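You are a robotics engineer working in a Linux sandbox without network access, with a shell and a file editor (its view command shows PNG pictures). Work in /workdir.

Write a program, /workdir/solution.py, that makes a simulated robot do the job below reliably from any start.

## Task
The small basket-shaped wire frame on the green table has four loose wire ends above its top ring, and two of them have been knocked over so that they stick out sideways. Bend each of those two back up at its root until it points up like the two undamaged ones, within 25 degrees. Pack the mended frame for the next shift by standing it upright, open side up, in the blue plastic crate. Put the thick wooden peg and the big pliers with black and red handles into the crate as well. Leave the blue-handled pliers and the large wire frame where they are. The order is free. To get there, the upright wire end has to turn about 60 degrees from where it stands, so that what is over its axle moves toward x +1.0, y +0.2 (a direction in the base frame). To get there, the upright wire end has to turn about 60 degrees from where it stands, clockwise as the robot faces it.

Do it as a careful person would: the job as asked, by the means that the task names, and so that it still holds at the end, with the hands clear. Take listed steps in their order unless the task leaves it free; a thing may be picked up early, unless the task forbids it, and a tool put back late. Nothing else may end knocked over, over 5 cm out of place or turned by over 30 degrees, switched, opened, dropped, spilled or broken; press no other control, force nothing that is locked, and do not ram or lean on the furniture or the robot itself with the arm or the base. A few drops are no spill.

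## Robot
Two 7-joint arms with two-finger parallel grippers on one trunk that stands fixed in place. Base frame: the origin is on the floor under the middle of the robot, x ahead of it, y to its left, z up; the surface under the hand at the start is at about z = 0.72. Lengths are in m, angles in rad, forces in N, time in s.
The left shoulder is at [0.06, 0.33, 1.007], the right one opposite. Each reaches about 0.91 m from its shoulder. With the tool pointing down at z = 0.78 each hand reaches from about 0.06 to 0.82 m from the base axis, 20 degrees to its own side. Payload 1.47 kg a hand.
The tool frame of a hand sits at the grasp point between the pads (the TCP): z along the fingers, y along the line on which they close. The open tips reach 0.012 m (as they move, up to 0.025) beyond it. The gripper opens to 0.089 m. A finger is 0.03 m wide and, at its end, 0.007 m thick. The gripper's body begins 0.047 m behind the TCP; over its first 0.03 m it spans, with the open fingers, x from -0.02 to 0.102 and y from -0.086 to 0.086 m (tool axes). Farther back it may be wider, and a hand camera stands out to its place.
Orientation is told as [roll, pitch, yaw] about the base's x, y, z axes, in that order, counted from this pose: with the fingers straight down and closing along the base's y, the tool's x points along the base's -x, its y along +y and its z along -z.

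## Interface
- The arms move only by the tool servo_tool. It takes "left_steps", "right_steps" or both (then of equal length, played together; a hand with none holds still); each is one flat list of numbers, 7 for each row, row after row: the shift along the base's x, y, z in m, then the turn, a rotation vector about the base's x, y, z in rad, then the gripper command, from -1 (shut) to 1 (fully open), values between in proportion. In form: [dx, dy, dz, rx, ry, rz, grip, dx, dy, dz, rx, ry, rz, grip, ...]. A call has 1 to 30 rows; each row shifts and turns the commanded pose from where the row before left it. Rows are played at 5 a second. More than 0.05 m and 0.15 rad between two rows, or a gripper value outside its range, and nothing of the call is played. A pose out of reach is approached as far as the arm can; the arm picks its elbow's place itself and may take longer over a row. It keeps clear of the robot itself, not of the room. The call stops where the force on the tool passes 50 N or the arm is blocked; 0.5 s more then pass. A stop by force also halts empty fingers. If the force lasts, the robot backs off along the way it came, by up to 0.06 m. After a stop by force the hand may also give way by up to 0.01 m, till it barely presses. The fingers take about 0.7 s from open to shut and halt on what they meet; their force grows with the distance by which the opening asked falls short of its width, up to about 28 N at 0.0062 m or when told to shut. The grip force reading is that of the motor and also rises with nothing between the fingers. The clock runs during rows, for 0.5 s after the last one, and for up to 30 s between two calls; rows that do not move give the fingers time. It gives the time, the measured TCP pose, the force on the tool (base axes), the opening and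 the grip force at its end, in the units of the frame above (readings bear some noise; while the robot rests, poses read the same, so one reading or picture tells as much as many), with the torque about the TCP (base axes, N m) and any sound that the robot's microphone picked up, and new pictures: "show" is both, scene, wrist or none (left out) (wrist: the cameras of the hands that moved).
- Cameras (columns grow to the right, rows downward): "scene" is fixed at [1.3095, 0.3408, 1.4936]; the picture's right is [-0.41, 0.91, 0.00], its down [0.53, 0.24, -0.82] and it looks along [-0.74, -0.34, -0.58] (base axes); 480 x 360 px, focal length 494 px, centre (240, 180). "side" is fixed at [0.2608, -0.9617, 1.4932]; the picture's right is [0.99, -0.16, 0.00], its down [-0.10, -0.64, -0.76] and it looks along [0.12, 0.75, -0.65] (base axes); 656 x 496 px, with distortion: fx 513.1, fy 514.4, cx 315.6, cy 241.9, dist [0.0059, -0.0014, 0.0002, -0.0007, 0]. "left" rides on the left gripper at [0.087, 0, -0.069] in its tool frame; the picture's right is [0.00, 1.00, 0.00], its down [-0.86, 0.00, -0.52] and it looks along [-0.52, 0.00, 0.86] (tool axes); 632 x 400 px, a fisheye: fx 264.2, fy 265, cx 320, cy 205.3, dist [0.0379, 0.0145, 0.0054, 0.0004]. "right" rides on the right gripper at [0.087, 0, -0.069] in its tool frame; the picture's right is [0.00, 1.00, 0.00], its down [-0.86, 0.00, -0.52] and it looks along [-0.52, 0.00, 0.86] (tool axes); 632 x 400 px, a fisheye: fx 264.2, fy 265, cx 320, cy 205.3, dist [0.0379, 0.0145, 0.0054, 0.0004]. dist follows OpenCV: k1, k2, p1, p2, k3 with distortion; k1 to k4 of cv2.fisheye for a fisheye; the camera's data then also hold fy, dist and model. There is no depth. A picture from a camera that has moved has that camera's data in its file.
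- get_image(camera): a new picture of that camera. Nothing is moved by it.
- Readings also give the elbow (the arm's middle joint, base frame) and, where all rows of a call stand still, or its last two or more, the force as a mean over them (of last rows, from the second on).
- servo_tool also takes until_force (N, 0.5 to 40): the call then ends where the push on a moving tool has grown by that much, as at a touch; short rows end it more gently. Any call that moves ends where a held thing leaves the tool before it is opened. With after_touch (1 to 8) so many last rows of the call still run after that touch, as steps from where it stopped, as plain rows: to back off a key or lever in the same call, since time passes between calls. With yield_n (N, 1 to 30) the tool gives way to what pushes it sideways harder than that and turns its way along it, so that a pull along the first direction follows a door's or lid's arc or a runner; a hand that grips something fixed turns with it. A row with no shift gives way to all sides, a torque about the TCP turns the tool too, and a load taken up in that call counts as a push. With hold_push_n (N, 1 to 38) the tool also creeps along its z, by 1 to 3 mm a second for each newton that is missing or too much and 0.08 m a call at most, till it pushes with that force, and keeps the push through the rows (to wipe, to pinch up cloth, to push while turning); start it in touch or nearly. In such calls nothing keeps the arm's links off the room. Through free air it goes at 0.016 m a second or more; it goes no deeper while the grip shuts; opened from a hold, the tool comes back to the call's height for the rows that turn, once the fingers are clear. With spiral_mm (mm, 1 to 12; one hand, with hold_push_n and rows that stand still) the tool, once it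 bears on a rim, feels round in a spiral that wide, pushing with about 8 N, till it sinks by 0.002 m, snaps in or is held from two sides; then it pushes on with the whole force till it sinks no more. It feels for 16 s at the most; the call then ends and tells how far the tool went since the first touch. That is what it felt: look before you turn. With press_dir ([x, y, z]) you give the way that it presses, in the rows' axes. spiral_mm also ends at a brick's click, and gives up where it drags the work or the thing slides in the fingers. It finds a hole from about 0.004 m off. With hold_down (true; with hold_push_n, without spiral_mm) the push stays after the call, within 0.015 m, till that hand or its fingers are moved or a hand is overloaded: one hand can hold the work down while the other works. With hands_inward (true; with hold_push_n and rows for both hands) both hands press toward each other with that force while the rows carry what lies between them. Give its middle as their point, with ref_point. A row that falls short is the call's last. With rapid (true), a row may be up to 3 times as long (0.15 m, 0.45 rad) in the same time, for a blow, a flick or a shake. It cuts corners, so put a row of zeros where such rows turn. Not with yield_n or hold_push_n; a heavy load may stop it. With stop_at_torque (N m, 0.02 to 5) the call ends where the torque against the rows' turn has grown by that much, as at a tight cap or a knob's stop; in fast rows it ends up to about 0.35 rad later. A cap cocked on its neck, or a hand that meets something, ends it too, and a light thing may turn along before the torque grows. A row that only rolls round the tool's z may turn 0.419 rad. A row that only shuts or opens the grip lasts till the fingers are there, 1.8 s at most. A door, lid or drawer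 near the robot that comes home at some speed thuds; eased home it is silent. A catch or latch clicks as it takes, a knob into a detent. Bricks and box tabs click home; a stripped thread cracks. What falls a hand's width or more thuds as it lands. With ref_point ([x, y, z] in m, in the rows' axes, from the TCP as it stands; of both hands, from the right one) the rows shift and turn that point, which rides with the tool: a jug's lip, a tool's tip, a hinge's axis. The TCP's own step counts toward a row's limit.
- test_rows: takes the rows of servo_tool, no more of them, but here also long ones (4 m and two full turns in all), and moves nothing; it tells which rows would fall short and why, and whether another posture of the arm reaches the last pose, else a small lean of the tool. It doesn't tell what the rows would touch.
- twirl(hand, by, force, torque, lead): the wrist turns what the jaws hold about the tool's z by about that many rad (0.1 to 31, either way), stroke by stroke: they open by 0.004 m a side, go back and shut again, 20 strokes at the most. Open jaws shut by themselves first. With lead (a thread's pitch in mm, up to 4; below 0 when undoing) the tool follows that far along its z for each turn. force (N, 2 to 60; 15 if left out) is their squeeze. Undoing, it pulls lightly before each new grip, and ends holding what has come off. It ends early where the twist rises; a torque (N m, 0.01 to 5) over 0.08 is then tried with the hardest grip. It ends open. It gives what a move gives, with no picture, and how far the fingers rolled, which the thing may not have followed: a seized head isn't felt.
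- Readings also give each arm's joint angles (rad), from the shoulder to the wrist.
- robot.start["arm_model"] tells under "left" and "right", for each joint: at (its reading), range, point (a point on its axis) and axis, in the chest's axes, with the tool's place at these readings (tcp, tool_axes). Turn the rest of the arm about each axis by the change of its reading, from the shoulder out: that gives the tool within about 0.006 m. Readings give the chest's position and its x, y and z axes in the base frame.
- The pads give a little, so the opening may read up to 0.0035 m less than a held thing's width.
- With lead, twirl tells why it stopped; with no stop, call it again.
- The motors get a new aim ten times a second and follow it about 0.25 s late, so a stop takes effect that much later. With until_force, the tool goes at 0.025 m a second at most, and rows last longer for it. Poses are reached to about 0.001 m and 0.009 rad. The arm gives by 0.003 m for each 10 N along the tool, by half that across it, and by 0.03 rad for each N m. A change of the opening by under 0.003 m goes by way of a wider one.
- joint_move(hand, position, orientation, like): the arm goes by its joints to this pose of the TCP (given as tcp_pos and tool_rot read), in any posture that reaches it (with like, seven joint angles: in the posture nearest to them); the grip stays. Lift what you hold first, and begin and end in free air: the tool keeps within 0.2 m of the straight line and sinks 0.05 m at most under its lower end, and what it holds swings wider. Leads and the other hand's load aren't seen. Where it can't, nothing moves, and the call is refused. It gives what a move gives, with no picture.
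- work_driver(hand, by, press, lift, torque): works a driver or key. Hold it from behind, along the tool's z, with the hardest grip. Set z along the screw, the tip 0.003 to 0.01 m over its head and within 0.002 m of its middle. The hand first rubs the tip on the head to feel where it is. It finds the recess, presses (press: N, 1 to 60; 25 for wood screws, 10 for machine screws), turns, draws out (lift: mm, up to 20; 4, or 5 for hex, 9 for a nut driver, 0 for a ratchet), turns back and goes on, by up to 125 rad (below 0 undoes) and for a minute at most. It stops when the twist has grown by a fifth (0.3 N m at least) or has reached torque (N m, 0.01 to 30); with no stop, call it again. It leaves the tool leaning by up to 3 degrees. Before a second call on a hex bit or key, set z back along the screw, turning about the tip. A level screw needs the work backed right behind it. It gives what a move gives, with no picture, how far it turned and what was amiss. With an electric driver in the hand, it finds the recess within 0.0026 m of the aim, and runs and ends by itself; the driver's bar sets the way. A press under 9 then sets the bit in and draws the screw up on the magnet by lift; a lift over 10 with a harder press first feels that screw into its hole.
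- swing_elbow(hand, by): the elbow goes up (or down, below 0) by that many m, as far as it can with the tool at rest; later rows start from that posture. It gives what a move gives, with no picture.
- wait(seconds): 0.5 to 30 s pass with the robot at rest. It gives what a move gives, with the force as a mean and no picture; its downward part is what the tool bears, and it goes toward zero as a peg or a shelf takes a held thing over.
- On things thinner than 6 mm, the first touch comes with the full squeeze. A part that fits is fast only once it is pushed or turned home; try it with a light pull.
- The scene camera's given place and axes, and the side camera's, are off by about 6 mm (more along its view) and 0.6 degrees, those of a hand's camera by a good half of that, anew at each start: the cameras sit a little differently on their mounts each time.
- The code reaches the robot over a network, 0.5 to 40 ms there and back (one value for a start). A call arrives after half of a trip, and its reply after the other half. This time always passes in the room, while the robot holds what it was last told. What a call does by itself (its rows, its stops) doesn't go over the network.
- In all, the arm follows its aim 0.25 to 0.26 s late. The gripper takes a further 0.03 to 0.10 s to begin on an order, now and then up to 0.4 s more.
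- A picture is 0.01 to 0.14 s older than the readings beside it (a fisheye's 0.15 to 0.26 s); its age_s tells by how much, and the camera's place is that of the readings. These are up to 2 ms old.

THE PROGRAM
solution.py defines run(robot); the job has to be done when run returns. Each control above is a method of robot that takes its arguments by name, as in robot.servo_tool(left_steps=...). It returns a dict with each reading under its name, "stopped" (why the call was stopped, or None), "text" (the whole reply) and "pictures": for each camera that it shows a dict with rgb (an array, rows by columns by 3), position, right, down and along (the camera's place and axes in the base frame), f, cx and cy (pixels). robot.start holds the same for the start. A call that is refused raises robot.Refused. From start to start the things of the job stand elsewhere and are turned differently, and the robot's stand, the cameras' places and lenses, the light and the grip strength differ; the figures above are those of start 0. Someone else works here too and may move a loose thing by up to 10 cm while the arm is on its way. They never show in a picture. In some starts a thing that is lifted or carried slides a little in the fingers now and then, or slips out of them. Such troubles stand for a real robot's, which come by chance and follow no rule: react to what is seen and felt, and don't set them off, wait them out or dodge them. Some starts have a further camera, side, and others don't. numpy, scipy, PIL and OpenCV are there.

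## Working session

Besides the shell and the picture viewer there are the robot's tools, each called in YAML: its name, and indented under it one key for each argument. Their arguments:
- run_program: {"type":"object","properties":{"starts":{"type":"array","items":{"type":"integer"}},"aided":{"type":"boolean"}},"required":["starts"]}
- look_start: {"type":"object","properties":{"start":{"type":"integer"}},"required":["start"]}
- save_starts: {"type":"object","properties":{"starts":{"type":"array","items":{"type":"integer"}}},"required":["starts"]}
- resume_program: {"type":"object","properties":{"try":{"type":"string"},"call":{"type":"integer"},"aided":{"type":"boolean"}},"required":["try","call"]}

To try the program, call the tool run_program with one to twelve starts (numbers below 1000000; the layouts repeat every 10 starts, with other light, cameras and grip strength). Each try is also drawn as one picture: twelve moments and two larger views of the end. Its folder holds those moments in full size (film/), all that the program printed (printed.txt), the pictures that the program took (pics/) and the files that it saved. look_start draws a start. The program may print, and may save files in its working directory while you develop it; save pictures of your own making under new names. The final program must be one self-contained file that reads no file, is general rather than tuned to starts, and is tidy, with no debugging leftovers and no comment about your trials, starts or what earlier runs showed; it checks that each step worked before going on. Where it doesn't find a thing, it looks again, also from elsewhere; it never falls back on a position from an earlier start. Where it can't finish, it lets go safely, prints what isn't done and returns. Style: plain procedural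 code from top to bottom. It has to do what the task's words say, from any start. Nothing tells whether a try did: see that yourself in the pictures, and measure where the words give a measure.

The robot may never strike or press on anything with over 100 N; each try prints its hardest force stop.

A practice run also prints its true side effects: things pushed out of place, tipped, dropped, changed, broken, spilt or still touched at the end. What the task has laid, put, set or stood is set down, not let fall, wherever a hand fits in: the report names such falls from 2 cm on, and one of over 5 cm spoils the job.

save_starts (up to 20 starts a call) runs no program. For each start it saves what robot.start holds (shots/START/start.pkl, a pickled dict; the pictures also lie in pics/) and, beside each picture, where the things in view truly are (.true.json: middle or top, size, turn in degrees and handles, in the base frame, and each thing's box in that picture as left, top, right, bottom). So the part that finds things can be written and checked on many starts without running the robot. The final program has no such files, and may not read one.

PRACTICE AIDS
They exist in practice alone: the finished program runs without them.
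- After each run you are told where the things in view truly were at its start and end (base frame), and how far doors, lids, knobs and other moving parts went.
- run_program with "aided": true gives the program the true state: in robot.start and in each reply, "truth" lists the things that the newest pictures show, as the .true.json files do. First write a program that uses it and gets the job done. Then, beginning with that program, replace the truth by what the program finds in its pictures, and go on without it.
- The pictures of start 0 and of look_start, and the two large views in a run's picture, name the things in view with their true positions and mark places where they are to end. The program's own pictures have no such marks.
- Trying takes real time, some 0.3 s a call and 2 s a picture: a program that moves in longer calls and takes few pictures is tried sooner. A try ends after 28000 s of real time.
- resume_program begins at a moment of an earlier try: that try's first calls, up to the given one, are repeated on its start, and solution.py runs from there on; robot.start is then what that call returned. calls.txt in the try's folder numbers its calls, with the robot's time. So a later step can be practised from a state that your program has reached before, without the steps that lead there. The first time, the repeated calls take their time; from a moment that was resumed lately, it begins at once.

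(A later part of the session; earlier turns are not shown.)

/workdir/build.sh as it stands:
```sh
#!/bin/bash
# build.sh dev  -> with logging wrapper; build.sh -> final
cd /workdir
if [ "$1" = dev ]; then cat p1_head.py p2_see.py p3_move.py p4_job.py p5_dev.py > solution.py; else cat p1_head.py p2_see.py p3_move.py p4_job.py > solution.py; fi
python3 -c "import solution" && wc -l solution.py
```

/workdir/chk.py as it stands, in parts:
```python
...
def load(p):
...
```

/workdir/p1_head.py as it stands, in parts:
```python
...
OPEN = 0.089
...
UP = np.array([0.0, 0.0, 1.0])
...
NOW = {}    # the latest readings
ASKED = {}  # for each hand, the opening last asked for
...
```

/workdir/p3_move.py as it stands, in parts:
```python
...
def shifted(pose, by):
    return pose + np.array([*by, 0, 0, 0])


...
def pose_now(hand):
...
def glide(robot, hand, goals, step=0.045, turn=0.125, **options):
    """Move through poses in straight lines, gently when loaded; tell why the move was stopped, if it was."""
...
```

```bash
cd /workdir && ./build.sh dev && cat p5_dev.py && cat lg.sh
```

```text
1500 solution.py


# ---- development only
import pickle, time
LOG = []
CAP = 1100
TRUE = {}
NAMES = {"frame": "small started wire frame", "peg": "thick wooden mandrel", "pliers": "combination pliers", "crate": "plastic crate", "big frame": "large wire frame"}
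def log(*a):
    LOG.append(f"[{NOW.get('time', 0):.0f}] " + " ".join(str(np.round(x, 3)) if isinstance(x, (float, np.ndarray)) else str(x) for x in a))
class Spy:
    def __init__(self, robot): self.r = robot; self.n = 0; self.pics = []; self.joints = []
    def __getattr__(self, k):
        f = getattr(self.r, k)
        if k in ("start", "Refused"): return f
        def call(**kw):
            if NOW.get("time", 0) - self.r.start["time"] > CAP: raise SystemExit("time cap")
            r = f(**kw); self.n += 1
            for t in r.get("truth", []): TRUE[t["name"]] = dict(t, n=self.n)
            if r.get("stopped") and k != "servo_tool": log("  call", self.n, k, r["stopped"])
            elif r.get("stopped"): log("  call", self.n, r["stopped"][:85], r.get([y for y in kw if "steps" in y][0][:-6] + "_tcp_pos"), {x: r.get(x) for x in r if "force" in x and x[0] == [y for y in kw if "steps" in y][0][0]})
            if k == "servo_tool" and any("sound" in x for x in r): log("  sound", [r[x] for x in r if "sound" in x])
            if k == "test_rows" and any("short" in x for x in r): log("  test", r["text"][:200].replace("\n", " "))
            if "left_elbow" in r: self.joints.append((self.n, k, {x: r[x] for x in r if any(y in x for y in ("elbow", "joint angles", "tcp_pos", "tool_rot", "width", "ft_force", "moment"))}))
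            if k == "joint_move": log("  joint_move", r[kw["hand"] + "_joint angles"], "from", NOW[kw["hand"] + "_joint angles"], NOW[kw["hand"] + "_elbow"])
            if k == "get_image":
                h = kw["camera"]; p = dict(r["pictures"][h]); p["truth"] = r.get("truth"); p["n"] = self.n; p["hand"] = h
                p["rgb"] = cv2.imencode(".png", p["rgb"])[1]
                if h in SIDE:
                    q = pose_now(h); p["pose"] = (q[:3], axes_of(q), NOW[h + "_grip_width"])
                p["seen"] = pickle.loads(pickle.dumps(SEEN)); p["held"] = pickle.loads(pickle.dumps(HELD)); self.pics.append(p)
            return r
        return call
def show(name):
    t = SEEN.get(name)
    if not t: return f"{name}: none"
    s = f"{name} {np.round(t['at'], 3)} yaw {np.degrees(t.get('yaw', 0)):.0f} sc {t['score']:.2f}"
    if name == "frame": s += f" leans {np.round(np.degrees(t['leans'])).astype(int)} sure {t['sure']:.2f}"
    if name == "pliers": s += f" spread {np.degrees(t['spread']):.0f}"
    if name == "peg": s += " standing" if t["standing"] else " lying"
    T = TRUE.get(NAMES[name])
    if T: s += f" | true {T['centre']} yaw {T.get('yaw')} tilt {T.get('tilt')}"
    return s
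def traced(fname, after):
    f = globals()[fname]
    def g(*a, **k):
        t = time.process_time()
        try: r = f(*a, **k)
        except Failed as e:
            log(fname, "FAILED", e); raise
        try: log(f"#{SPY[0].n}", fname, after(r, *a, **k), f"({time.process_time() - t:.1f}s)")
        except Exception as e: log(fname, "log error", repr(e))
        return r
    globals()[fname] = g
SPY = []
def hs(h): return f"{h} w {NOW[h+'_grip_width']} gf {NOW[h+'_grip_force']} F {NOW[h+'_ft_force']} M {NOW[h+'_moment']}"
traced("survey", lambda r, robot: "; ".join(show(n) for n in NAMES))
traced("locate", lambda r, robot, name, *a: show(name))
traced("locate_crate", lambda r, robot: show("crate"))
traced("first_reachable", lambda r, robot, plans, **k: r and f"{r['hand']} {np.round(r['poses'][-1], 2)} room {r['room']:.3f} spare {r['spare']:.3f} merit {r['merit']:.3f} of {len(plans)}")
traced("plan_grasp", lambda r, robot, name: f"{r['hand']} {r['label']} {np.round(r['poses'][-1], 2)} room {r['room']:.3f}")
traced("bending_spots", lambda r, i: f"{len(r)} {r[:1]}")
traced("pick", lambda r, robot, name: name + " " + (hs(*HELD) if HELD else "nothing held"))
traced("put", lambda r, robot, hand, *a: hs(hand))
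traced("confirm", lambda r, robot, h, name: f"{name} {np.round(r[:2], 3)} sc {LAST[0]:.2f}")
LAST = [0]
def keep(f):
    def g(*a):
        r = f(*a); LAST[0] = r["score"]; return r
    return g
for k_ in FINDERS: FINDERS[k_] = keep(FINDERS[k_])
traced("pliers_shown", lambda r, *a: f"{r:.2f}")
traced("carry", lambda r, robot, h, g: hs(h))
traced("bend", lambda r, robot, i: str(i))
traced("fit_rings", lambda r, pic, feet: f"{np.round(r['foot'], 3)} {r['score']:.2f}")
traced("find_crate", lambda r, pic, *a: f"{np.round(r.get('at', 0), 3)} {r['score']:.2f} {'check' if a else ''}")
traced("set_fingers", lambda r, robot, h, *o: f"{o[-1]:.3f} " + hs(h))
_run = run
def run(robot):
    spy = Spy(robot); SPY[:] = [spy]; LOG.clear()
    try: _run(spy)
    except SystemExit as e: log(e); print(e)
    finally:
        open("log.txt", "w").write("\n".join(LOG) + "\n")
        pickle.dump(spy.pics, open("pics.pkl", "wb")); pickle.dump(spy.joints, open("joints.pkl", "wb"))
#!/bin/bash
# lg.sh RUN [extra exclude regex]
grep -v -E "fit_rings|first_reachable|set_fingers|survey frame|joint_move|find_crate .* [0-9.]+  \(${2:+|$2}" /workdir/runs/$1/log.txt | sed -e 's/ ([0-9.]*s)$//' -e 's/stopped in row//' -e 's/the force on the tool//' -e 's/changed by as much as was asked;*/touch/' -e "s/'[a-z]*_ft_force'/F/" -e "s/, '[a-z]*_grip_force'/ g/" -e 's/ 0.72 \]/]/' -e 's/  */ /g' -e 's/np.float64//g' -e 's/ tilt 0$//' | cut -c1-${W:-170}
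```

run_program:
  starts: [87]
  aided: false

```text
start 87: the program ran to its end; ended at 509 s after 305 calls; force stops 0; side effects: none; picture: runs/038_start87/film.png
truly, at the start (base frame, m): small started wire frame middle [0.567, -0.018, 0.77], turned 172.0 degrees; crate top [0.631, 0.309, 0.733], turned 180.0 degrees; thick wooden mandrel middle [0.664, -0.195, 0.78], turned 72.0 degrees; combination pliers middle [0.346, -0.542, 0.728], turned -81.0 degrees
truly, at the end (base frame, m): small started wire frame middle [0.702, 0.313, 0.784], turned 120.0 degrees; crate top [0.631, 0.309, 0.733], turned 180.0 degrees; thick wooden mandrel middle [0.496, 0.337, 0.793], turned 132.0 degrees; combination pliers middle [0.557, 0.29, 0.741], turned -90.0 degrees; raised wire end middle [0.53, -0.467, 0.966], turned to -0.0 degrees (shut 0.0, open 178.0); raised wire end middle middle [0.545, -0.458, 0.977], turned to 0.0 degrees (shut 0.0, open 178.0); raised wire end tip middle [0.564, -0.443, 0.987], turned to -0.0 degrees (shut 0.0, open 178.0); straight wire end tip middle [0.543, -0.348, 0.869], turned to -0.0 degrees (shut 0.0, open 178.0); steel parts dish middle [0.38, 0.73, 0.741], turned 180.0 degrees; long cut length of wire middle [0.32, 0.395, 0.721]; wire S-hook middle [0.46, 0.62, 0.722], turned -55.0 degrees; middle cut length of wire middle [0.389, 0.38, 0.721]
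truly, parts that move: pliers handle turns from 0 (shut) to 32 (open) degrees: 1 at the start, -0 to 6 on the way, -0 at the end; pliers handle turns from 0 (shut) to 32 (open) degrees: 1 at the start, 1 to 1 on the way, 1 at the end; pliers handle turns from 0 (shut) to 32 (open) degrees: 6 at the start, 6 to 6 on the way, 6 at the end; raised wire end turns from 0 (shut) to 178 (open) degrees: -0 at the start, -0 to -0 on the way, -0 at the end; raised wire end middle turns from 0 (shut) to 178 (open) degrees: 0 at the start, 0 to 0 on the way, 0 at the end; raised wire end tip turns from 0 (shut) to 178 (open) degrees: -0 at the start, -0 to -0 on the way, -0 at the end; short hooked wire end middle turns from 0 (shut) to 178 (open) degrees: 0 at the start, 0 to 0 on the way, 0 at the end; upright wire end tip turns from 0 (shut) to 178 (open) degrees: -0 at the start, -0 to -0 on the way, -0 at the end
```

```bash
cd /workdir && cat > solution.py <<'E'
def run(robot):
    for k, v in robot.start.items():
        if k not in ("pictures", "arm_model", "text"):
            print(k, v)
    print(robot.start["text"][:900])
E
sed -n 776,1010p bak/solution_final_b.py
```

```text
# ---------------------------------------------------------------- looking

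FINDERS = {"frame": find_rings, "peg": find_peg, "pliers": find_pliers}
ENOUGH = {"crate": 0.9, "big frame": 0.35, "frame": 0.6, "peg": 0.7, "pliers": 0.62}
MIDDLE, EXTENT, CELL = np.array([0.55, 0.0, TABLE]), np.array([0.4, 0.8]), 0.005
# Where a hand looks out from: x, y to its own side, z, yaw to its own side.
LOOKOUTS = ((0.5, 0.0, 1.12, 0.0), (0.42, 0.42, 1.15, 0.5), (0.45, 0.2, 1.15, 1.57), (0.32, 0.5, 1.15, 2.2),
            (0.64, 0.15, 1.1, 0.3), (0.3, 0.05, 1.1, 0.0))


def hands():
    """The hand on the crate's side, and the other one."""
    return ("right", "left") if "crate" in SEEN and SEEN["crate"]["at"][1] < 0 else ("left", "right")


def use(robot, hand):
    """Get the other arm out of the way, and this one ready."""
    other = "left" if hand == "right" else "right"
    unwind(robot, other)
    park(robot, other)
    unwind(robot, hand)


def look(robot, hand):
    """Take a picture with a hand's camera; one with a clear view of the table votes on where the cloth is bare."""
    NOW.update(robot.wait(seconds=0.5))   # a picture is older than the readings
    pose = pose_now(hand)
    pic = robot.get_image(camera=hand)["pictures"][hand]
    pic = prepare(pic, pose[:3], axes_of(pose), NOW[hand + "_grip_width"])
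    if hand in HELD and HELD[hand][0] == "frame":   # its wires would cut up the crate's outline
        pic["blue"] = cv2.morphologyEx(pic["blue"], cv2.MORPH_CLOSE, np.ones((21, 21), np.uint8))
    elif hand in HELD:
        load = project(pic, pose[:3] + load_points(hand) @ axes_of(pose).T)
        cv2.fillConvexPoly(pic["valid"], cv2.convexHull(load.astype(np.int32)), 0)
    elif pose[2] > 0.96 and not in_crate(pose[:3]):
        pixels = project(pic, CLOTH["grid"])
        bare, shown = (ndimage.minimum_filter(sample(layer, pixels), 5) > 0.5
                       for layer in (pic["green"] * (ndimage.maximum_filter(pic["ridge"], 3) < 0.06), pic["valid"]))
        CLOTH["votes"] += (bare - 0.3 * shown) / np.sum((CLOTH["grid"] - pic["position"]) ** 2, -1)
    return pic


def look_out(robot, hand, lookout):
    x, y, z, yaw = lookout
    use(robot, hand)
    travel(robot, hand, make_pose((x, SIDE[hand] * y, z), SIDE[hand] * yaw), exact=False)
    return look(robot, hand)


def look_down(robot, hand, at, z, yaws, short=0.0, tried=()):
    """Look from over a place (or short of it), as far as the arm reaches and with a yaw not yet tried if it can.

    Gives the picture and the yaw.
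    """
    inward = (shoulder(hand) - at) * (1, 1, 0)
    inward /= np.linalg.norm(inward)
    options = []
    for yaw, pull, rise in itertools.product(yaws, np.arange(0, 0.3, 0.03), (0, 0.04, 0.1)):
        place = (at[0], at[1], z + rise) + pull * inward - short * heading(yaw)
        cost = 0.1 * (pull + rise) + 0.1 * sum(np.cos(yaw - old) > 0.6 for old in tried)
        options.append(([make_pose(place, yaw)], cost, None))
    pose = first_reachable(robot, ranked(hand, options, hand_points(OPEN), wanted=0.04))["poses"][0]
    travel(robot, hand, pose, exact=False)
    return look(robot, hand), pose[3]


def floor_at(point):
    return TABLE + CRATE_FLOOR * in_crate(point)


def find(name, pic, centre, half):
    """The peg, the pliers or the small frame near a place in a picture, or None."""
    thing = FINDERS[name](pic, centre, half, floor_at(centre))
    if thing["score"] > 0.3 and floor_at(thing["at"]) != thing["at"][2]:
        thing = FINDERS[name](pic, thing["at"], 0.04, floor_at(thing["at"]))
    if thing["score"] < ENOUGH[name]:
        return None
    if name == "frame":
        thing["yaw"], thing["leans"], thing["sure"] = find_ends([(pic, thing["foot"])])
    return thing


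def survey(robot):
    """Find roughly where everything is."""
    for lookout, hand in [(LOOKOUTS[0], "left"), (LOOKOUTS[1], "right"), *itertools.product(LOOKOUTS, SIDE)]:
        pic = look_out(robot, hand, lookout)
        found = {name: find(name, pic, MIDDLE, EXTENT) for name in FINDERS if name not in SEEN}
        if "crate" not in SEEN:
            found["crate"] = find_crate(pic)
        elif "big frame" not in SEEN and hand == hands()[1]:
            found["big frame"] = find_big_frame(pic)
        SEEN.update({name: thing for name, thing in found.items() if thing and thing["score"] >= ENOUGH[name]})
        if len(SEEN) == len(ENOUGH):
            break
    if "crate" not in SEEN:
        raise Lost("no picture shows the crate")
    locate_crate(robot)
    for name in ("frame", "peg"):
        if name in SEEN:
            locate(robot, name)
    return True


def search(robot, name, doubted=None):
    """Look for a lost thing from all lookouts; a place that is doubted counts only if there is no other."""
    found = None
    for hand, lookout in itertools.product(hands(), LOOKOUTS):
        found = find(name, look_out(robot, hand, lookout), MIDDLE, EXTENT) or found
        if found and (doubted is None or apart(found["at"], doubted) > 0.06):
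            break
    if not found:
        raise Lost(f"no picture shows the {name}")
    return found


def locate_crate(robot):
    """Measure the crate from two opposite sides, so that the camera's errors cancel."""
    hand, fits, tried = hands()[0], [], []
    use(robot, hand)
    for turns in ([1.57, -1.57], [1.57, -1.57], [0.5, -0.5, 2.6, -2.6], [0.5, -0.5, 2.6, -2.6]):
        pic, yaw = look_down(robot, hand, SEEN["crate"]["at"], 1.1, SEEN["crate"]["yaw"] + np.array(turns), 0.0, tried)
        tried.append(yaw)
        crate = find_crate(pic)
        if crate["score"] >= ENOUGH["crate"]:
            fits = [fit for fit in fits if apart(fit["at"], crate["at"]) < 0.035] + [crate]
            SEEN["crate"] = {key: np.mean([fit[key] for fit in fits], 0) for key in crate}
        if len(fits) == 2:
            break
    if not fits:
        raise Lost("the crate could not be measured")


def locate(robot, name):
    """Measure a thing from close by; of the frame also how its wire ends stand, from two to four sides."""
    guess, tried, views, misses = SEEN.get(name) or search(robot, name), [], [], 0
    for _ in range(10):
        packer, helper = hands()
        near = in_crate(guess["at"]) or apart(guess["at"], shoulder(packer)) < 0.76
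        hand = packer if near else helper
        use(robot, hand)
        yaws = guess["yaw"] + np.pi / 4 + circle(4) if name == "frame" else circle(12)
        pic, yaw = look_down(robot, hand, guess["at"], 0.98, yaws, 0.05 * (name == "frame" or misses > 0), tried)
        tried.append(yaw)
        thing = find(name, pic, guess["at"], 0.2)
        if thing is None:
            misses += 1
            if misses == 6:
                break
            if misses == 3:
                guess, tried, views = search(robot, name, guess["at"]), [], []
            continue
        moved = apart(thing["at"], guess["at"])
        guess = SEEN[name] = thing
        CLOTH["votes"][gap(CLOTH["grid"], set(SEEN) - {name}) < 0.035] = 1000   # nothing else lies there
        if moved > (0.02 if views else 0.05):
            tried, views = [], []
        elif name != "frame":
            return
        else:
            views.append((pic, thing["foot"]))
            thing["at"][:2] = np.mean([foot[:2] for _, foot in views], 0)
            thing["yaw"], thing["leans"], thing["sure"] = find_ends(views)
            if len(views) == 4 or (len(views) > 1 and thing["sure"] > 0.1):
                return
    raise Lost(f"the {name} could not be measured")


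def confirm(robot, hand, name):
    """Make sure that a thing still is where it was measured; give the small shift that this picture suggests."""
    thing = SEEN[name]
    again = FINDERS[name](look(robot, hand), thing["at"], 0.04, thing["at"][2])
    if (again["score"] < ENOUGH[name] - 0.3 or apart(again["at"], thing["at"]) > 0.02
            or abs(np.sin(again.get("yaw", thing["yaw"]) - thing["yaw"])) > 0.15):
        raise Failed(f"the picture no longer shows the {name} in place")
    shift = (again["at"] - thing["at"]) * (0.5 if name == "frame" else 1.0)
    if name == "pliers":   # lengthwise, a close view is less sure
        shift -= 0.6 * (shift @ heading(thing["yaw"])) * heading(thing["yaw"])
    thing["at"] = thing["at"] + shift
    return shift


# ---------------------------------------------------------------- picking up

def grasp_options(grip, thing):
    """Poses that grip a thing, with their costs."""
    at, yaw = thing["at"], thing["yaw"]
    if grip == "ring":
        return [(make_pose(at + (RING_R - 0.002) * heading(azimuth) + (RING_H - 0.013) * UP,
                           azimuth + side * np.pi / 2, np.radians(8), azimuth), 0)
                for azimuth in yaw + np.pi / 4 + circle(4) for side in (-1, 1)]
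    if grip in ("both handles", "neck"):   # where the pliers balance, fingertips on the table; or to shut them first
        along, height = (-0.019, 0.02) if grip == "both handles" else (0.02, 0.023)
        return [(make_pose(laid([along, 0], at + height * UP, yaw), yaw + flip), 0.001 * flip)
                for flip in (0, np.pi) if (thing["spread"] > 0.15) == (grip == "neck")]
    if grip == "one handle":
        return [(make_pose(laid(opened([-0.018, side * 0.022], thing["spread"]), at + 0.0245 * UP, yaw),
                           yaw - side * (0.12 + thing["spread"] / 2) + flip), 0.001 * flip)
                for side in (-1, 1) for flip in (0, np.pi)]
    if thing["standing"]:
        leans, aside = ((0, -0.2), 0.0) if grip == "straight" else ((0.26, -0.26, 0.52, -0.52), 0.013)
        return [(make_pose(at + 0.096 * UP + aside * lean * heading(turn), turn, lean, turn), 0.025 * abs(lean))
                for turn in circle(24) for lean in leans]
    alongs = [0.0] if grip == "straight" else [0.015, 0.03]
    return [(make_pose(laid([along, 0], at + 0.028 * UP, end), end + flip, 10 * along, end), 0.2 * along)
            for along in alongs for end in (yaw, yaw + np.pi) for flip in (0, np.pi)]


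def plan_grasp(robot, name):
    """The best way to grip a thing, with the hand on the crate's side if that has room for it.

    Its poses are above the thing, just over it and on it; its label is the grip.
    """
    grips = {"frame": ["ring"], "peg": ["straight", "aslant"], "pliers": ["both handles", "neck", "one handle"]}[name]
    skip = ("basket",) if name == "frame" else (name,)
    for least, hand, grip in itertools.product((0.008, 0.002, -0.005), hands(), grips):
        options = []
        for pose, cost in grasp_options(grip, SEEN[name]):
            back = -axes_of(pose)[:, 2] if name == "peg" else UP
            options.append(([shifted(pose, by * back) for by in (0.09, 0.03, 0.0)], cost, grip))
        plans = [plan for plan in ranked(hand, options, hand_points(GRIPS[grip][0]), skip) if plan["room"] > least]
        if plans:
            use(robot, hand)
            plan = first_reachable(robot, plans, needed=False)
            if plan:
                above = plan["poses"][0]
                asides = [([shifted(above, 0.03 * heading(a))], 0.005, None) for a in circle(12)] + [([above], 0, None)]
                plan["poses"][0] = ranked(hand, asides, hand_points(OPEN), skip, wanted=0.02)[0]["poses"][0]
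                return plan
    raise Failed(f"neither hand gets at the {name}")


def pick(robot, name):
    """Pick a thing up; pliers that gape are only pressed shut."""
    plan = plan_grasp(robot, name)
```

resume_program:
  try: "037_start87"
  call: 32

```text
start 87: the program ran to its end; ended at 56 s after 0 calls; force stops 0; side effects: none; picture: runs/039_start87/film.png
truly, at the start (base frame, m): small started wire frame middle [0.567, -0.018, 0.77], turned 172.0 degrees; crate top [0.631, 0.309, 0.733], turned 180.0 degrees; thick wooden mandrel middle [0.664, -0.195, 0.78], turned 72.0 degrees; combination pliers middle [0.346, -0.542, 0.728], turned -81.0 degrees
truly, at the end (base frame, m): upright wire end middle [0.474, -0.028, 0.823], turned to -60.0 degrees (shut 0.0, open 178.0); upright wire end middle [0.557, 0.076, 0.824], turned to -60.0 degrees (shut 0.0, open 178.0); small started wire frame middle [0.567, -0.018, 0.77], turned 172.0 degrees; crate top [0.631, 0.309, 0.733], turned 180.0 degrees; thick wooden mandrel middle [0.664, -0.195, 0.78], turned 72.0 degrees; combination pliers middle [0.346, -0.542, 0.728], turned -81.0 degrees; upright wire end tip middle [0.656, -0.009, 0.882], turned to -0.0 degrees (shut 0.0, open 178.0); upright wire end middle middle [0.455, -0.03, 0.833], turned to -0.0 degrees (shut 0.0, open 178.0); upright wire end tip middle [0.431, -0.033, 0.845], turned to -0.0 degrees (shut 0.0, open 178.0); large wire frame middle [0.656, -0.516, 0.87], turned 180.0 degrees; upright wire end middle middle [0.555, 0.098, 0.836], turned to 0.0 degrees (shut 0.0, open 178.0); steel parts dish middle [0.38, 0.73, 0.741], turned 180.0 degrees; long cut length of wire middle [0.32, 0.395,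 0.721]; wire S-hook middle [0.46, 0.62, 0.722], turned -55.0 degrees; middle cut length of wire middle [0.389, 0.38, 0.721]; short cut length of wire middle [0.354, 0.36, 0.721]
truly, parts that move: pliers handle turns from 0 (shut) to 32 (open) degrees: 1 at the start, 1 to 1 on the way, 1 at the end; pliers handle turns from 0 (shut) to 32 (open) degrees: 1 at the start, 1 to 1 on the way, 1 at the end; pliers handle turns from 0 (shut) to 32 (open) degrees: 6 at the start, 6 to 6 on the way, 6 at the end; upright wire end turns from 0 (shut) to 178 (open) degrees: -60 at the start, -60 to -60 on the way, -60 at the end; upright wire end turns from 0 (shut) to 178 (open) degrees: -60 at the start, -60 to -60 on the way, -60 at the end; upright wire end tip turns from 0 (shut) to 178 (open) degrees: -0 at the start, -0 to -0 on the way, -0 at the end; upright wire end middle turns from 0 (shut) to 178 (open) degrees: -0 at the start, -0 to -0 on the way, -0 at the end; upright wire end tip turns from 0 (shut) to 178 (open) degrees: -0 at the start, -0 to -0 on the way, -0 at the end
stopped None
time 55.6
left_tcp_pos [0.3035, 0.5576, 1.1188]
left_tool_rot [0.005, 0.002, 1.396]
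left_ft_force [-0.5, -0.4, 0.0]
left_moment [-0.02, -0.02, 0.03]
left_grip_width 0.0885
left_grip_force 0.0
left_joint angles [0.485, -0.787, -0.747, 2.011, -0.51, 1.749, -1.934]
left_elbow [-0.0809, 0.4452, 1.2438]
right_tcp_pos [0.6599, -0.1947, 1.0835]
right_tool_rot [-0.007, -0.004, -1.571]
right_ft_force [-0.4, 0.3, 0.2]
right_moment [0.0, -0.01, 0.02]
right_grip_width 0.0888
right_grip_force 0.1
right_joint angles [0.162, 1.096, -0.674, -0.08, 0.7, 2.115, -1.351]
right_elbow [0.339, -0.3152, 1.103]
right hand out of reach, approached as far as the arm can row 1 (row 1: joint 4 at its end (1 is at the shoulder); short by 0.031 m and 0.0 rad)
right joints allow a turn about the tool's z of [4.363, -1.571]
chest position [-0.0002, 0.0002, 1.0071]
chest axes [[1.0, 0.0, 0.0], [0.0, 1.0, 0.0], [0.0, 0.0, 1.0]]
time: 55.6
left_tcp_pos: [0.3035, 0.5576, 1.1188]
left_tool_rot: [0.005, 0.002, 1.396]
left_ft_force: [-0.5, -0.4, 0.0]
left_moment: [-0.02, -0.02, 0.03]
left_grip_width: 0.0885
left_grip_force: 0.0
left_joint angles: [0.485, -0.787, -0.747, 2.011, -0.51, 1.749, -1.934]
left_elbow: [-0.0809, 0.4452, 1.2438]
right_tcp_pos: [0.6599, -0.1947, 1.0835]
right_tool_rot: [-0.007, -0.004, -1.571]
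right_ft_force: [-0.4, 0.3, 0.2]
right_moment: [0.0, -0.01, 0.02]
right_grip_width: 0.0888
right_grip_force: 0.1
right_joint angles: [0.162, 1.096, -0.674, -0.08, 0.7, 2.115, -1.351]
right_elbow: [0.339, -0.3152, 1.103]
right hand out of reach, approached as far as the arm can: row 1 (row 1: joint 4 at its end (1 is at the shoulder); short by 0.031 m and 0.0 rad)
right joints allow a turn about the tool's z of: [4.363, -1.571]
chest position: [-0.0002, 0.0002, 1.0071]
chest axes: [[1.0, 0.0, 0.0], [0.0,
```

```bash
cd /workdir && cp bak/solution_final_b.py solution.py && cat > j4.py <<'E'
import pickle, glob, numpy as np, re
for f in sorted(glob.glob("runs/0[23]*/joints.pkl")):
    J = pickle.load(open(f, "rb"))
    out = []
    for h in ("left", "right"):
        v = [(d[h + "_joint angles"][3], n, d[h + "_tcp_pos"]) for n, k, d in J if h + "_joint angles" in d]
        if v:
            m = min(v, key=lambda x: x[0])
            if m[0] < 0.85: out.append(f"{h} {m[0]:.2f} #{m[1]} {np.round(m[2], 2)}")
    if out: print(f.split("/")[1], out)
print(len(glob.glob("runs/0[23]*/joints.pkl")))
E
python3 j4.py; grep -n -E "^(WRIST|UPPER|FOREARM)" solution.py; python3 - <<'E'
import pickle
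s=pickle.load(open('/workdir/shots/0/start.pkl','rb'))
print([j['range'] for j in s['arm_model']['right']['joints']] if 'joints' in s['arm_model']['right'] else s['arm_model']['right'])
E
```

```text
021_start0 ['left 0.51 #220 [ 0.61 -0.02  1.06]', 'right 0.83 #138 [ 0.59 -0.15  0.92]']
021_start4 ['left 0.84 #131 [ 0.42 -0.18  0.89]']
021_start9 ['left 0.57 #98 [ 0.53 -0.16  0.91]']
023_start11 ['left 0.73 #268 [ 0.57 -0.09  0.92]', 'right -0.08 #36 [ 0.66 -0.2   1.08]']
023_start12 ['left 0.45 #102 [ 0.32 -0.27  0.98]']
023_start13 ['left 0.73 #281 [ 0.57 -0.23  0.81]']
023_start15 ['left 0.50 #108 [ 0.42 -0.25  0.99]', 'right 0.33 #175 [ 0.54 -0.21  1.09]']
023_start16 ['left 0.67 #36 [ 0.32 -0.29  1.  ]', 'right 0.41 #124 [ 0.44 -0.    1.12]']
023_start17 ['left 0.66 #125 [ 0.54 -0.14  0.98]', 'right 0.35 #28 [ 0.66 -0.2   1.12]']
023_start18 ['right 0.43 #178 [ 0.59 -0.22  1.12]']
023_start19 ['left 0.38 #119 [ 0.53 -0.16  0.92]']
023_start30 ['left 0.30 #90 [ 0.51 -0.22  0.92]', 'right 0.43 #158 [ 0.57 -0.19  1.06]']
023_start6 ['left 0.72 #38 [ 0.33 -0.28  1.  ]']
026_start11 ['left 0.83 #224 [ 0.73 -0.14  0.81]', 'right 0.34 #33 [ 0.68 -0.18  1.08]']
027_start31 ['left 0.81 #80 [ 0.5  -0.18  0.99]', 'right 0.35 #217 [ 0.65 -0.18  1.14]']
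027_start32 ['left 0.36 #55 [ 0.42 -0.25  1.  ]', 'right 0.36 #125 [ 0.65 -0.16  1.12]']
027_start33 ['left 0.53 #145 [ 0.45 -0.01  0.91]']
027_start34 ['right 0.43 #131 [ 0.63 -0.14  1.12]']
027_start35 ['left 0.71 #19 [ 0.6  -0.07  0.98]']
027_start36 ['left 0.64 #43 [ 0.32 -0.29  1.  ]']
027_start37 ['right 0.26 #224 [ 0.66 -0.19  1.12]']
027_start38 ['left 0.66 #296 [ 0.54 -0.1   1.06]']
027_start39 ['right 0.76 #225 [ 0.65 -0.22  1.08]']
027_start40 ['left 0.36 #70 [ 0.51 -0.21  0.92]']
028_start33 ['left 0.59 #1 [ 0.45 -0.01  0.95]']
030_start33 ['left 0.84 #245 [ 0.57 -0.23  0.81]']
030_start36 ['left 0.65 #36 [ 0.33 -0.28  1.  ]']
030_start38 ['right 0.39 #172 [ 0.48 -0.08  1.11]']
030_start41 ['right 0.34 #28 [ 0.66 -0.21  1.12]']
030_start45 ['left 0.59 #216 [ 0.45 -0.23  0.98]']
030_start47 ['right 0.36 #28 [ 0.66 -0.2   1.12]']
035_start65 ['left 0.33 #211 [ 0.47 -0.15  1.1 ]']
036_start65 ['left 0.50 #112 [ 0.45 -0.23  0.99]']
036_start70 ['left 0.34 #125 [ 0.53 -0.21  0.89]']
036_start71 ['right 0.35 #28 [ 0.66 -0.21  1.12]']
036_start73 ['left 0.78 #250 [ 0.57 -0.23  0.82]']
036_start75 ['left 0.75 #19 [ 0.6  -0.07  0.98]']
036_start76 ['left 0.52 #36 [ 0.33 -0.29  1.  ]']
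036_start77 ['right 0.35 #249 [ 0.64 -0.21  1.15]']
038_start87 ['right 0.30 #28 [ 0.66 -0.19  1.12]']
53
25:UPPER_ARM, FOREARM = 0.298, 0.351
26:WRIST_BACK, WRIST_ASIDE = 0.247, 0.076  # from the TCP to the forearm's end, along and across the tool
{'at': [1.1849, -0.61575, -0.48171, 2.10452, -0.27105, 1.59593, -2.36684], 'range': [[-3.05433, 3.05433], [-2.02458, 2.05949], [-3.05433, 3.05433], [-0.05236, 3.15905], [-3.05433, 3.05433], [-1.65806, 3.10669], [-3.05433, 3.05433]], 'point': [[0.06, -0.33, 0.0], [0.06, -0.33, 0.0], [-0.0037, -0.4868, 0.2392], [0.0331, -0.4608, 0.266], [0.291, -0.2375, 0.3494], [0.291, -0.2375, 0.3494], [0.3454, -0.1843, 0.2524]], 'axis': [[0.0, 0.0, 1.0], [-0.9265, 0.3764, 0.0], [-0.2174, -0.5352, 0.8163], [-0.6786, 0.684, 0.2676], [0.7146, 0.6991, 0.0255], [-0.6993, 0.7148, 0.0001], [0.0001, 0.0002, -1.0]], 'slides': [False, False, False, False, False, False, False], 'tcp': [0.3454, -0.1843, 0.1026], 'tool_axes': [[-1.0, 0.0003, -0.0001], [0.0003, 1.0, 0.0002], [0.0001, 0.0002, -1.0]]}
```

```bash
cd /workdir && sed -n 1010,1415p bak/solution_final_b.py
```

```text
    plan = plan_grasp(robot, name)
    hand, (above, over, on), (opening, least, most) = plan["hand"], plan["poses"], GRIPS[plan["label"]]
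    travel(robot, hand, above)
    shift = confirm(robot, hand, name)
    over, on = shifted(over, shift), shifted(on, shift)
    set_fingers(robot, hand, opening)
    if glide(robot, hand, [over], until_force=6) or glide(robot, hand, [on], 0.003, until_force=5):
        if pose_now(hand)[2] > on[2] + 0.005:
            SNAGS.append(on)
            raise Failed(f"the hand met something on its way to the {name}")
    if name == "frame":
        confirm(robot, hand, name)
    if name == "pliers" and pliers_shown(look(robot, hand), SEEN[name]) < 0.65:
        raise Failed("the picture does not show the pliers between the fingers")
    set_fingers(robot, hand, *np.arange(opening - 0.008, least, -0.008))
    width = set_fingers(robot, hand, 0.0)
    if plan["label"] == "neck":
        get_clear(robot)
        return
    if not least < width < most:
        raise Failed(f"the fingers missed the {name}")
    HELD[hand] = name, SEEN.pop(name), pose_now(hand), width
    move(robot, hand, on + (over - on) * LIFT / (over - on)[2], 0.008, exact=False)


# ---------------------------------------------------------------- putting down

def carried_to(hand, at, turn):
    """The hand's pose that sets what it holds at a place, turned about the vertical."""
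    _, thing, pose, _ = HELD[hand]
    spin = turned(turn * UP)
    return np.array([*(at + spin @ (pose[:3] - thing["at"])), pose[3] + turn, *(spin[:2, :2] @ pose[4:])])


def crate_spots(hand):
    """Places in the crate, turns and costs: peg in a near corner, frame at the far end, pliers across between them."""
    name, thing, pose, _ = HELD[hand]
    crate = SEEN["crate"]
    if name == "pliers":
        best = (-0.06 - 0.07 * thing["spread"], 0)
        places = plane(best, (0.036, 0.018), 0.006, 0)
        turns = crate["yaw"] - thing["yaw"] + np.array([np.pi / 2, -np.pi / 2])
    elif name == "frame":
        places, best = plane((0.03, 0), (0.06, 0.03), 0.01, 0), (0.075, 0)
        turns = crate["yaw"] - pose[3] + circle(8)
    elif thing["standing"]:
        places, best = plane((-0.07, 0), (0.07, 0.09), 0.01, 0), (-0.13, 0.04)
        turns = crate["yaw"] - pose[3] + circle(4)
    else:
        places, best = plane((-0.05, 0), (0.06, 0.06), 0.01, 0), (-0.11, 0)
        turns = crate["yaw"] - thing["yaw"] + circle(4)
    weights = (0.7, 0.5) if name == "peg" and not seen_in_crate("pliers") else (0.3, 0.02)
    floor = crate["at"] + CRATE_FLOOR * UP
    return [(laid((u, v), floor, crate["yaw"]), turn, np.abs((u - best[0], abs(v) - best[1])) @ weights)
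            for u, v, _ in places.reshape(-1, 3) for turn in turns]


def bare_room():
    """For each point of the table's grid, how far the cloth is bare around it."""
    parts, _ = ndimage.label(CLOTH["votes"] <= 0)
    bare = (parts == 0) | (np.bincount(parts.ravel()) < 80)[parts]
    return ndimage.distance_transform_edt(np.pad(bare, 1))[1:-1, 1:-1] * CELL


def on_cloth(values, points):
    """The values of the table's grid under some points."""
    return ndimage.map_coordinates(values, np.moveaxis((points - CLOTH["grid"][0, 0])[..., :2] / CELL, -1, 0), order=0)


def table_spots(name, thing):
    """Free places on the table that both hands reach, with turns and costs, best first."""
    room = bare_room()
    places = CLOTH["grid"][::4, ::4][room[::4, ::4] > 0.03]
    beyond = np.maximum(*(apart(places.T, shoulder(hand)) for hand in SIDE)) - (0.76 if name == "frame" else 0.7)
    places, beyond, spots = places[beyond < 0], beyond[beyond < 0], []
    for turn in wrap(circle(18)) if name != "peg" or not thing["standing"] else [0.0]:
        points = places[:, None] + (outline(name, thing) - thing["at"])[::2] @ turned(turn * UP).T
        free = on_cloth(room, points[:, points[0, :, 2] < TABLE + 0.06]).min(1)
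        clear = np.min([gap(points + rise * UP, (name,)).min(1) for rise in (0, 0.1, 0.125)], 0)
        costs = (0.5 * np.maximum(0.1 - free, 0) + 0.5 * np.maximum(0.08 - clear, 0)
                 + 0.2 * np.maximum(beyond + 0.04, 0) + 0.02 * np.linalg.norm(places - thing["at"], axis=1)
                 + 0.005 * abs(turn) * (name == "pliers"))
        fits = np.minimum(free, clear) > (0.012 if name == "frame" else 0.022)
        spots += [(at, turn, cost) for at, cost in zip(places[fits], costs[fits])]
    return sorted(spots, key=lambda spot: spot[2])


def carry(robot, hand, goal):
    """Take what a hand holds to a pose, low and over bare cloth for as much of the way as can be."""
    start, load = pose_now(hand), load_points(hand)
    room = np.minimum(bare_room(), gap(CLOTH["grid"] + 0.02 * UP))

    def risk(way):
        poses = poses_along(start, way)
        height = poses[:, 2] - min(start[2], goal[2])
        free = on_cloth(room, poses[:, None, :3] + load[::3] @ np.swapaxes(axes_of(poses), 1, 2)).min(1)
        sweeps = (height < 0.04) & (free < 0.008) & (HELD[hand][0] != "pliers")   # should it slide down
        return np.sum(0.05 + height + 3 * np.maximum(0.06 + 0.2 * height - free, 0) + sweeps)

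    points = np.vstack([hand_points(HELD[hand][3]), load])
    stops = plane((start + goal) / 2, np.abs(goal - start)[:2] / 2 + 0.1, 0.02, 0).reshape(-1, 3)
    plain = way_to(hand, goal)
    ways = [[np.array([*at[:2], start[2], *first[3:]]), np.array([*at[:2], goal[2], *second[3:]]), goal]
            for at in [start, *stops[on_cloth(room, stops) > 0.012]]
            for first, second in ((start, start), (start, goal), (goal, goal))]
    risks = np.array([risk(way) for way in ways]) / risk(plain)
    for wanted, share in ((0.02, 1.0), (0.008, 0.6)):   # a tight way has to be much the lesser risk
        for i in np.argsort(risks)[:np.sum(risks < share)]:
            poses = poses_along(start, ways[i])
            if for_hand(hand, poses)[1] > 0 and all(keeps_clear(some, (start, goal), points, wanted)
                                                    for some in (poses[::4], poses)):
                return follow(robot, hand, ways[i])
    return follow(robot, hand, plain)


def confirm_crate(robot, hand):
    """Make sure, from above it, that the crate still stands where it was measured."""
    crate, pose = SEEN["crate"], pose_now(hand)
    if find_crate(look(robot, hand), crate)["score"] < 0.9:
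        with contextlib.suppress(Lost):
            locate_crate(robot)
        if apart(crate["at"], SEEN["crate"]["at"]) > 0.018 or abs(crate["yaw"] - SEEN["crate"]["yaw"]) > 0.08:
            SEEN["crate"]["doubted"] = True
            raise Failed("the pictures no longer show the crate in place")
        SEEN["crate"] = crate
        travel(robot, hand, pose)


def release_opening(hand):
    name, _, _, width = HELD[hand]
    return min(width + (0.03 if name == "frame" else 0.018), OPEN)


def plan_put(robot, hand, spots, room=0.0):
    """The best of some spots with so much room for what a hand holds, or None; the poses are above it and on it."""
    name, thing, *_ = HELD[hand]
    options = []
    for at, turn, cost in spots:
        pose = carried_to(hand, at, turn)
        height = CRATE_H + (0.035 if name == "frame" else 0.06) if in_crate(at) else LIFT
        options.append(([shifted(pose, (height + thing.get("droop", 0)) * UP), pose], cost, (at, turn)))
    points = np.vstack([hand_points(release_opening(hand)), load_points(hand)])
    plans = [plan for plan in ranked(hand, options, points) if plan["room"] > room]
    if not plans and name == "peg" and not thing["standing"]:   # it may lie on the pliers
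        plans = [plan for plan in ranked(hand, options, points, ("pliers",)) if plan["room"] > room]
    return first_reachable(robot, plans, needed=False)


def put(robot, hand, spots=(), room=0.0):
    """Set what a hand holds down at the best of some spots, or else on the table, and draw the hand back."""
    name, thing, *_ = HELD[hand]
    release = release_opening(hand)
    plan = plan_put(robot, hand, spots, room) or plan_put(robot, hand, table_spots(name, thing)[:400])
    if not plan:
        raise Failed(f"there is no place for the {name}")
    (above, down), (at, turn) = plan["poses"], plan["label"]
    carry(robot, hand, above)
    if in_crate(at):
        confirm_crate(robot, hand)
        low = shifted(down, (LIFT + thing.get("droop", 0)) * UP)
        if glide(robot, hand, [low], until_force=5) and pose_now(hand)[2] > low[2] + 0.02:
            thing["droop"] = pose_now(hand)[2] - down[2]   # it may hang that much lower than it did
            SEEN["crate"]["doubted"] = True
            raise Failed(f"the {name} met something on the way into the crate")
    if not glide(robot, hand, [shifted(down, -0.02 * UP)], 0.002, until_force=3):
        raise Failed(f"the {name} did not come to rest")
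    del HELD[hand]
    SEEN[name] = dict(thing, at=at, yaw=thing["yaw"] + turn)
    set_fingers(robot, hand, release)
    move(robot, hand, shifted(pose_now(hand), 0.04 * UP), 0.015, exact=False)
    move(robot, hand, shifted(down, max(above[2] - down[2], 0.11) * UP), exact=False)
    set_fingers(robot, hand, OPEN)


def put_aside(robot):
    """Set what is held down on the table."""
    for hand in list(HELD):
        put(robot, hand)


def get_clear(robot):
    """After a mishap: lift both hands clear, and open those that hold nothing."""
    for hand in SIDE:
        if hand not in HELD and ASKED[hand] < 0.035:
            set_fingers(robot, hand, min(NOW[hand + "_grip_width"] + 0.025, OPEN))
        pose = pose_now(hand)
        if pose[2] < 0.95:
            back = backed(pose, 0.075)
            glide(robot, hand, [back, shifted(back, max(0.95 - back[2], 0) * UP)], 0.02)
        if hand not in HELD and ASKED[hand] < OPEN:
            set_fingers(robot, hand, OPEN)


# ---------------------------------------------------------------- bending

def pinch_poses(frame, index, leans, skew, across, flip):
    """Poses that hold a wire end at each of some leans, with one of the PINCHES."""
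    azimuth = frame["yaw"] + index * np.pi / 2
    root, axle = frame["at"] + RING_R * heading(azimuth) + (RING_H + 0.002) * UP, heading(azimuth + np.pi / 2)
    wire, inward = end_direction(azimuth, [leans, leans - np.pi / 2])
    y = flip * (np.cos(skew) * axle + np.sin(skew) * inward)
    z = -np.cos(across) * wire - np.sin(across) * (np.cos(skew) * inward - np.sin(skew) * axle)
    return poses_of(root + 0.041 * wire, np.stack([np.cross(y, z), y, z], -1))


def stroke_plans(hand, index):
    """Ways to pinch a wire end and swing it up about its root; the poses are before, during and after the stroke."""
    frame, options = SEEN["frame"], []
    swing = frame["leans"][index] - UPRIGHT + GIVE
    leans = frame["leans"][index] - np.linspace(0, swing, int(swing / 0.135) + 2)
    for (skew, across), flip in itertools.product(np.radians(PINCHES), (-1, 1)):
        poses = pinch_poses(frame, index, leans, skew, across, flip)
        steepest = np.hypot(*poses[:, 4:].T).max()
        if steepest < 1.2:
            cost = 0.01 * (steepest + np.cos(skew)) + 0.003 * (hand != hands()[0])
            options.append(([backed(poses[0], 0.075), *poses, backed(poses[-1], 0.075)], cost, None))
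    return ranked(hand, options, hand_points(0.036, first=2), (index,), wanted=0.02)


def easy_to_bend(indices, room, spare):
    """Whether each of these wire ends can be bent up in one stroke, with so much room and reach to spare."""
    return all(any(plan["room"] > room and plan["spare"] > spare for hand in hands() for plan in stroke_plans(hand, i))
               for i in indices)


def bending_spots(indices):
    """The best spots on the table where the frame's bent ends are easy to get at."""
    frame, spots = SEEN["frame"], []
    free = table_spots("frame", frame)[:1500]
    for room, spare in ((0.018, 0.018), (0.012, 0.008)):
        for at, turn, cost in free:
            SEEN["frame"] = dict(frame, at=at, yaw=frame["yaw"] + turn)
            if len(spots) < 12 and easy_to_bend(indices, room, spare):
                spots.append((at, turn, cost))
        if spots:
            break
    SEEN["frame"] = frame
    return spots


def bend(robot, index):
    """One stroke on a wire end."""
    plans = max(([plan for plan in stroke_plans(hand, index) if plan["room"] > 0.003] for hand in hands()),
                key=lambda plans: plans[0]["merit"] if plans else -1)
    if not plans:
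        raise Failed("there is no room to bend a wire end")
    hand = plans[0]["hand"]
    use(robot, hand)
    before, *arc, _ = first_reachable(robot, plans)["poses"]
    SNAGS.append(arc[0])   # should the end stay down, it is taken another way
    travel(robot, hand, before)
    start, *arc = shifted(np.array(arc), confirm(robot, hand, "frame"))
    set_fingers(robot, hand, 0.036)
    move(robot, hand, start, until_force=6)
    confirm(robot, hand, "frame")
    set_fingers(robot, hand, 0.0)
    stopped = glide(robot, hand, arc, turn=0.149)
    set_fingers(robot, hand, 0.036)
    move(robot, hand, backed(pose_now(hand), 0.075), 0.025, exact=False)
    set_fingers(robot, hand, OPEN)
    if stopped:
        raise Failed("a stroke on a wire end was stopped")


def bent_ends(limit):
    """Numbers of the wire ends that lean out by more than so many degrees, the worst first."""
    off = SEEN["frame"]["leans"] - UPRIGHT
    return [int(i) for i in np.argsort(-off) if off[i] > np.radians(limit)]


# ---------------------------------------------------------------- the job

def attempts(robot, step, count):
    """Repeat a step until it reports that all is well; mishaps are cleared up in between."""
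    troubles = []
    for _ in range(count):
        if len(JOLTS) > 2:
            break
        try:
            if step():
                return True
        except (Failed, robot.Refused) as trouble:
            print("Trouble:", trouble)
            troubles.append(str(trouble))
            with contextlib.suppress(Failed, robot.Refused):
                get_clear(robot)
            if isinstance(trouble, Lost) or (troubles.count(str(trouble)) > 3 and not isinstance(trouble, Slipped)):
                break
    return False


def peg_crowds_relay():
    """Whether the peg takes up the place on the table at which the pliers have to change hands."""
    if not {"peg", "pliers"} <= set(SEEN) or apart(SEEN["pliers"]["at"], shoulder(hands()[0])) < 0.72:
        return False
    cramped = table_spots("pliers", SEEN["pliers"])
    peg = SEEN.pop("peg")
    roomy = table_spots("pliers", SEEN["pliers"])
    SEEN["peg"] = peg
    return not cramped or cramped[0][2] > roomy[0][2] + 0.012


def packed(name):
    """Whether a thing is in the crate, and leaves the frame its place there."""
    if not seen_in_crate(name):
        return False
    if seen_in_crate("frame"):
        return True
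    points = outline(name, SEEN[name])
    needed = np.interp(points[:, 2] - TABLE - CRATE_FLOOR, (0, RING_H), (RINGS[-1][0], RING_R)) + 0.007
    return any(np.all(apart(crate_place(points).T, (0.08, v)) > needed) for v in (-0.02, 0, 0.02))


def pack(robot, name):
    """Bring a thing into the crate; by way of the table if only the far hand reaches it, or for a better grip."""
    rooms = itertools.chain([0.007, 0.007, 0.003], itertools.repeat(0.0))

    def step():
        if "doubted" in SEEN["crate"]:
            put_aside(robot)
            locate_crate(robot)
        if not HELD:
            locate(robot, name)
            if packed(name):
                return True
            pick(robot, name)
        packer = hands()[0]
        if packer in HELD and HELD[packer][0] == name:
            put(robot, packer, crate_spots(packer), next(rooms))
        else:
            put_aside(robot)
    return attempts(robot, step, 16)


def mend(robot):
    """Bend the wire ends up; the frame is first moved to a freer place where the hands lack room."""
    done = []

    def step():
        put_aside(robot)
        locate(robot, "frame")
        bent = bent_ends(10 if done.count("stroke") < 5 else 18)
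        if not bent:
            return True
        spots = done.count("move") < 3 and not easy_to_bend(bent, 0.01, 0.004) and bending_spots(bent)
        if spots:
            pick(robot, "frame")
            done.append("move")
            put(robot, *HELD, spots)
        else:
            bend(robot, bent[0])
            done.append("stroke")
    return attempts(robot, step, 14)


def still_to_do(robot):
    """Look into the crate, and list what is not as it should be."""
    undone = []
    for name in ("pliers", "peg", "frame"):
        if not attempts(robot, lambda: locate(robot, name) or True, 2) or not seen_in_crate(name):
            undone.append(name)
    if "frame" not in SEEN or np.abs(SEEN["frame"]["leans"] - UPRIGHT).max() > np.radians(20):
        undone.append("wire ends")
    return undone


def let_go(robot):
    """Leave both hands empty and clear of everything."""
    with contextlib.suppress(Failed, robot.Refused):
        for hand in list(HELD):
            glide(robot, hand, [shifted(pose_now(hand), (TABLE - pose_now(hand)[2]) * UP)], 0.005, until_force=3)
            HELD.pop(hand)
            set_fingers(robot, hand, min(NOW[hand + "_grip_width"] + 0.02, OPEN))
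            get_clear(robot)
        for hand in SIDE:
            park(robot, hand)


def run(robot):
    for store in (NOW, ASKED, SEEN, HELD, CLOTH, SNAGS, JOLTS):
        store.clear()
    NOW.update(robot.start)
    ASKED.update(left=OPEN, right=OPEN)
    CLOTH["grid"] = plane(MIDDLE, EXTENT, CELL, TABLE)
    CLOTH["votes"] = np.zeros(CLOTH["grid"].shape[:2])
    undone = ["pliers", "peg", "wire ends", "frame"]
    attempts(robot, lambda: survey(robot), 2)
    for _ in range(2 if "crate" in SEEN else 0):
        if "pliers" in undone and peg_crowds_relay():
            pack(robot, "peg")
        pliers_packed = "pliers" not in undone or pack(robot, "pliers")
        if "wire ends" in undone:
            mend(robot)
        if not pliers_packed:   # once the frame is in the crate, a hand has little room beside it
            pack(robot, "pliers")
        if "wire ends" in undone or "frame" in undone:
            pack(robot, "frame")
        if "peg" in undone:
            pack(robot, "peg")
        attempts(robot, lambda: put_aside(robot) or True, 3)
        undone = still_to_do(robot)
        if not undone:
            break
    let_go(robot)
    for name in undone:
        print("Not done:", "the wire ends do not all stand up" if name == "wire ends" else f"packing the {name}")
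```

```bash
cd /workdir && cat p1_head.py p2_see.py p3_move.py p4_job.py > solution.py && cat >> solution.py <<'E'

def run(robot):
    NOW.update(robot.start); ASKED.update(left=OPEN, right=OPEN)
    def show(tag):
        print(tag, NOW["right_tcp_pos"], NOW["right_tool_rot"], NOW["right_joint angles"], NOW["right_elbow"], [ (k, v) for k, v in NOW.items() if "out of reach" in k][-1:])
        for k in [k for k in NOW if "out of reach" in k]: del NOW[k]
    show("start")
    for i in range(3):
        glide(robot, "right", [shifted(pose_now("right"), 0.08 * UP)]); show("up")
    for i in range(2):
        glide(robot, "right", [shifted(pose_now("right"), np.array([-0.1, 0, 0]))]); show("in")
E
python3 - <<'E'
import pickle, numpy as np
J = pickle.load(open("/workdir/runs/023_start11/joints.pkl", "rb"))
for n,k,d in J:
    if 28<=n<=46: print(n,k,d["right_tcp_pos"],d["right_joint angles"],d["right_elbow"])
E
```

```text
28 servo_tool [0.6618, -0.1938, 1.1178] [0.319, 0.836, -0.456, 0.379, 0.361, 1.957, -1.442] [0.3026, -0.2721, 1.1688]
29 servo_tool [0.6851, -0.1747, 0.9811] [0.511, 0.688, -0.457, 1.084, 0.284, 1.433, -1.461] [0.2661, -0.2404, 1.2031]
30 wait [0.6852, -0.1748, 0.9807] [0.513, 0.686, -0.457, 1.087, 0.284, 1.429, -1.461] [0.2615, -0.2371, 1.2044]
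33 servo_tool [0.6827, -0.1754, 1.0802] [0.272, 0.913, -0.157, 0.339, 0.133, 1.888, -1.349] [0.3145, -0.2663, 1.1474]
34 servo_tool [0.6642, -0.2005, 1.0816] [0.208, 1.108, -0.061, -0.061, 0.059, 2.1, -1.052] [0.3381, -0.2757, 1.094]
35 servo_tool [0.6633, -0.202, 1.0814] [0.204, 1.11, -0.058, -0.066, 0.063, 2.107, -1.025] [0.3385, -0.2757, 1.0885]
36 servo_tool [0.6625, -0.2036, 1.0812] [0.201, 1.117, -0.058, -0.08, 0.063, 2.114, -1.0] [0.3434, -0.2763, 1.0888]
37 servo_tool [0.6624, -0.2059, 1.0827] [0.199, 1.107, -0.059, -0.065, 0.059, 2.112, -0.981] [0.3425, -0.28, 1.091]
38 wait [0.6624, -0.2059, 1.0826] [0.199, 1.108, -0.059, -0.065, 0.059, 2.112, -0.981] [0.3387, -0.2794, 1.0897]
40 servo_tool [0.6557, -0.2065, 1.0904] [0.199, 1.091, -0.058, -0.063, 0.061, 2.133, -0.979] [0.3392, -0.2745, 1.0969]
41 joint_move [0.6557, -0.2065, 1.0899] [0.202, 0.59, 0.003, 0.866, -0.002, 1.707, -0.977] [0.2642, -0.2862, 1.2231]
43 servo_tool [0.3306, -0.4593, 1.0907] [-0.014, -0.634, -0.295, 2.217, -0.171, 1.541, -2.344] [-0.0701, -0.3416, 1.2723]
44 servo_tool [0.3313, -0.4603, 0.98] [-0.049, -0.644, -0.335, 2.539, -0.211, 1.222, -2.342] [-0.0775, -0.3437, 1.2724]
45 wait [0.3314, -0.4602, 0.9802] [-0.049, -0.644, -0.333, 2.541, -0.211, 1.22, -2.342] [-0.0775, -0.3437, 1.2724]
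```

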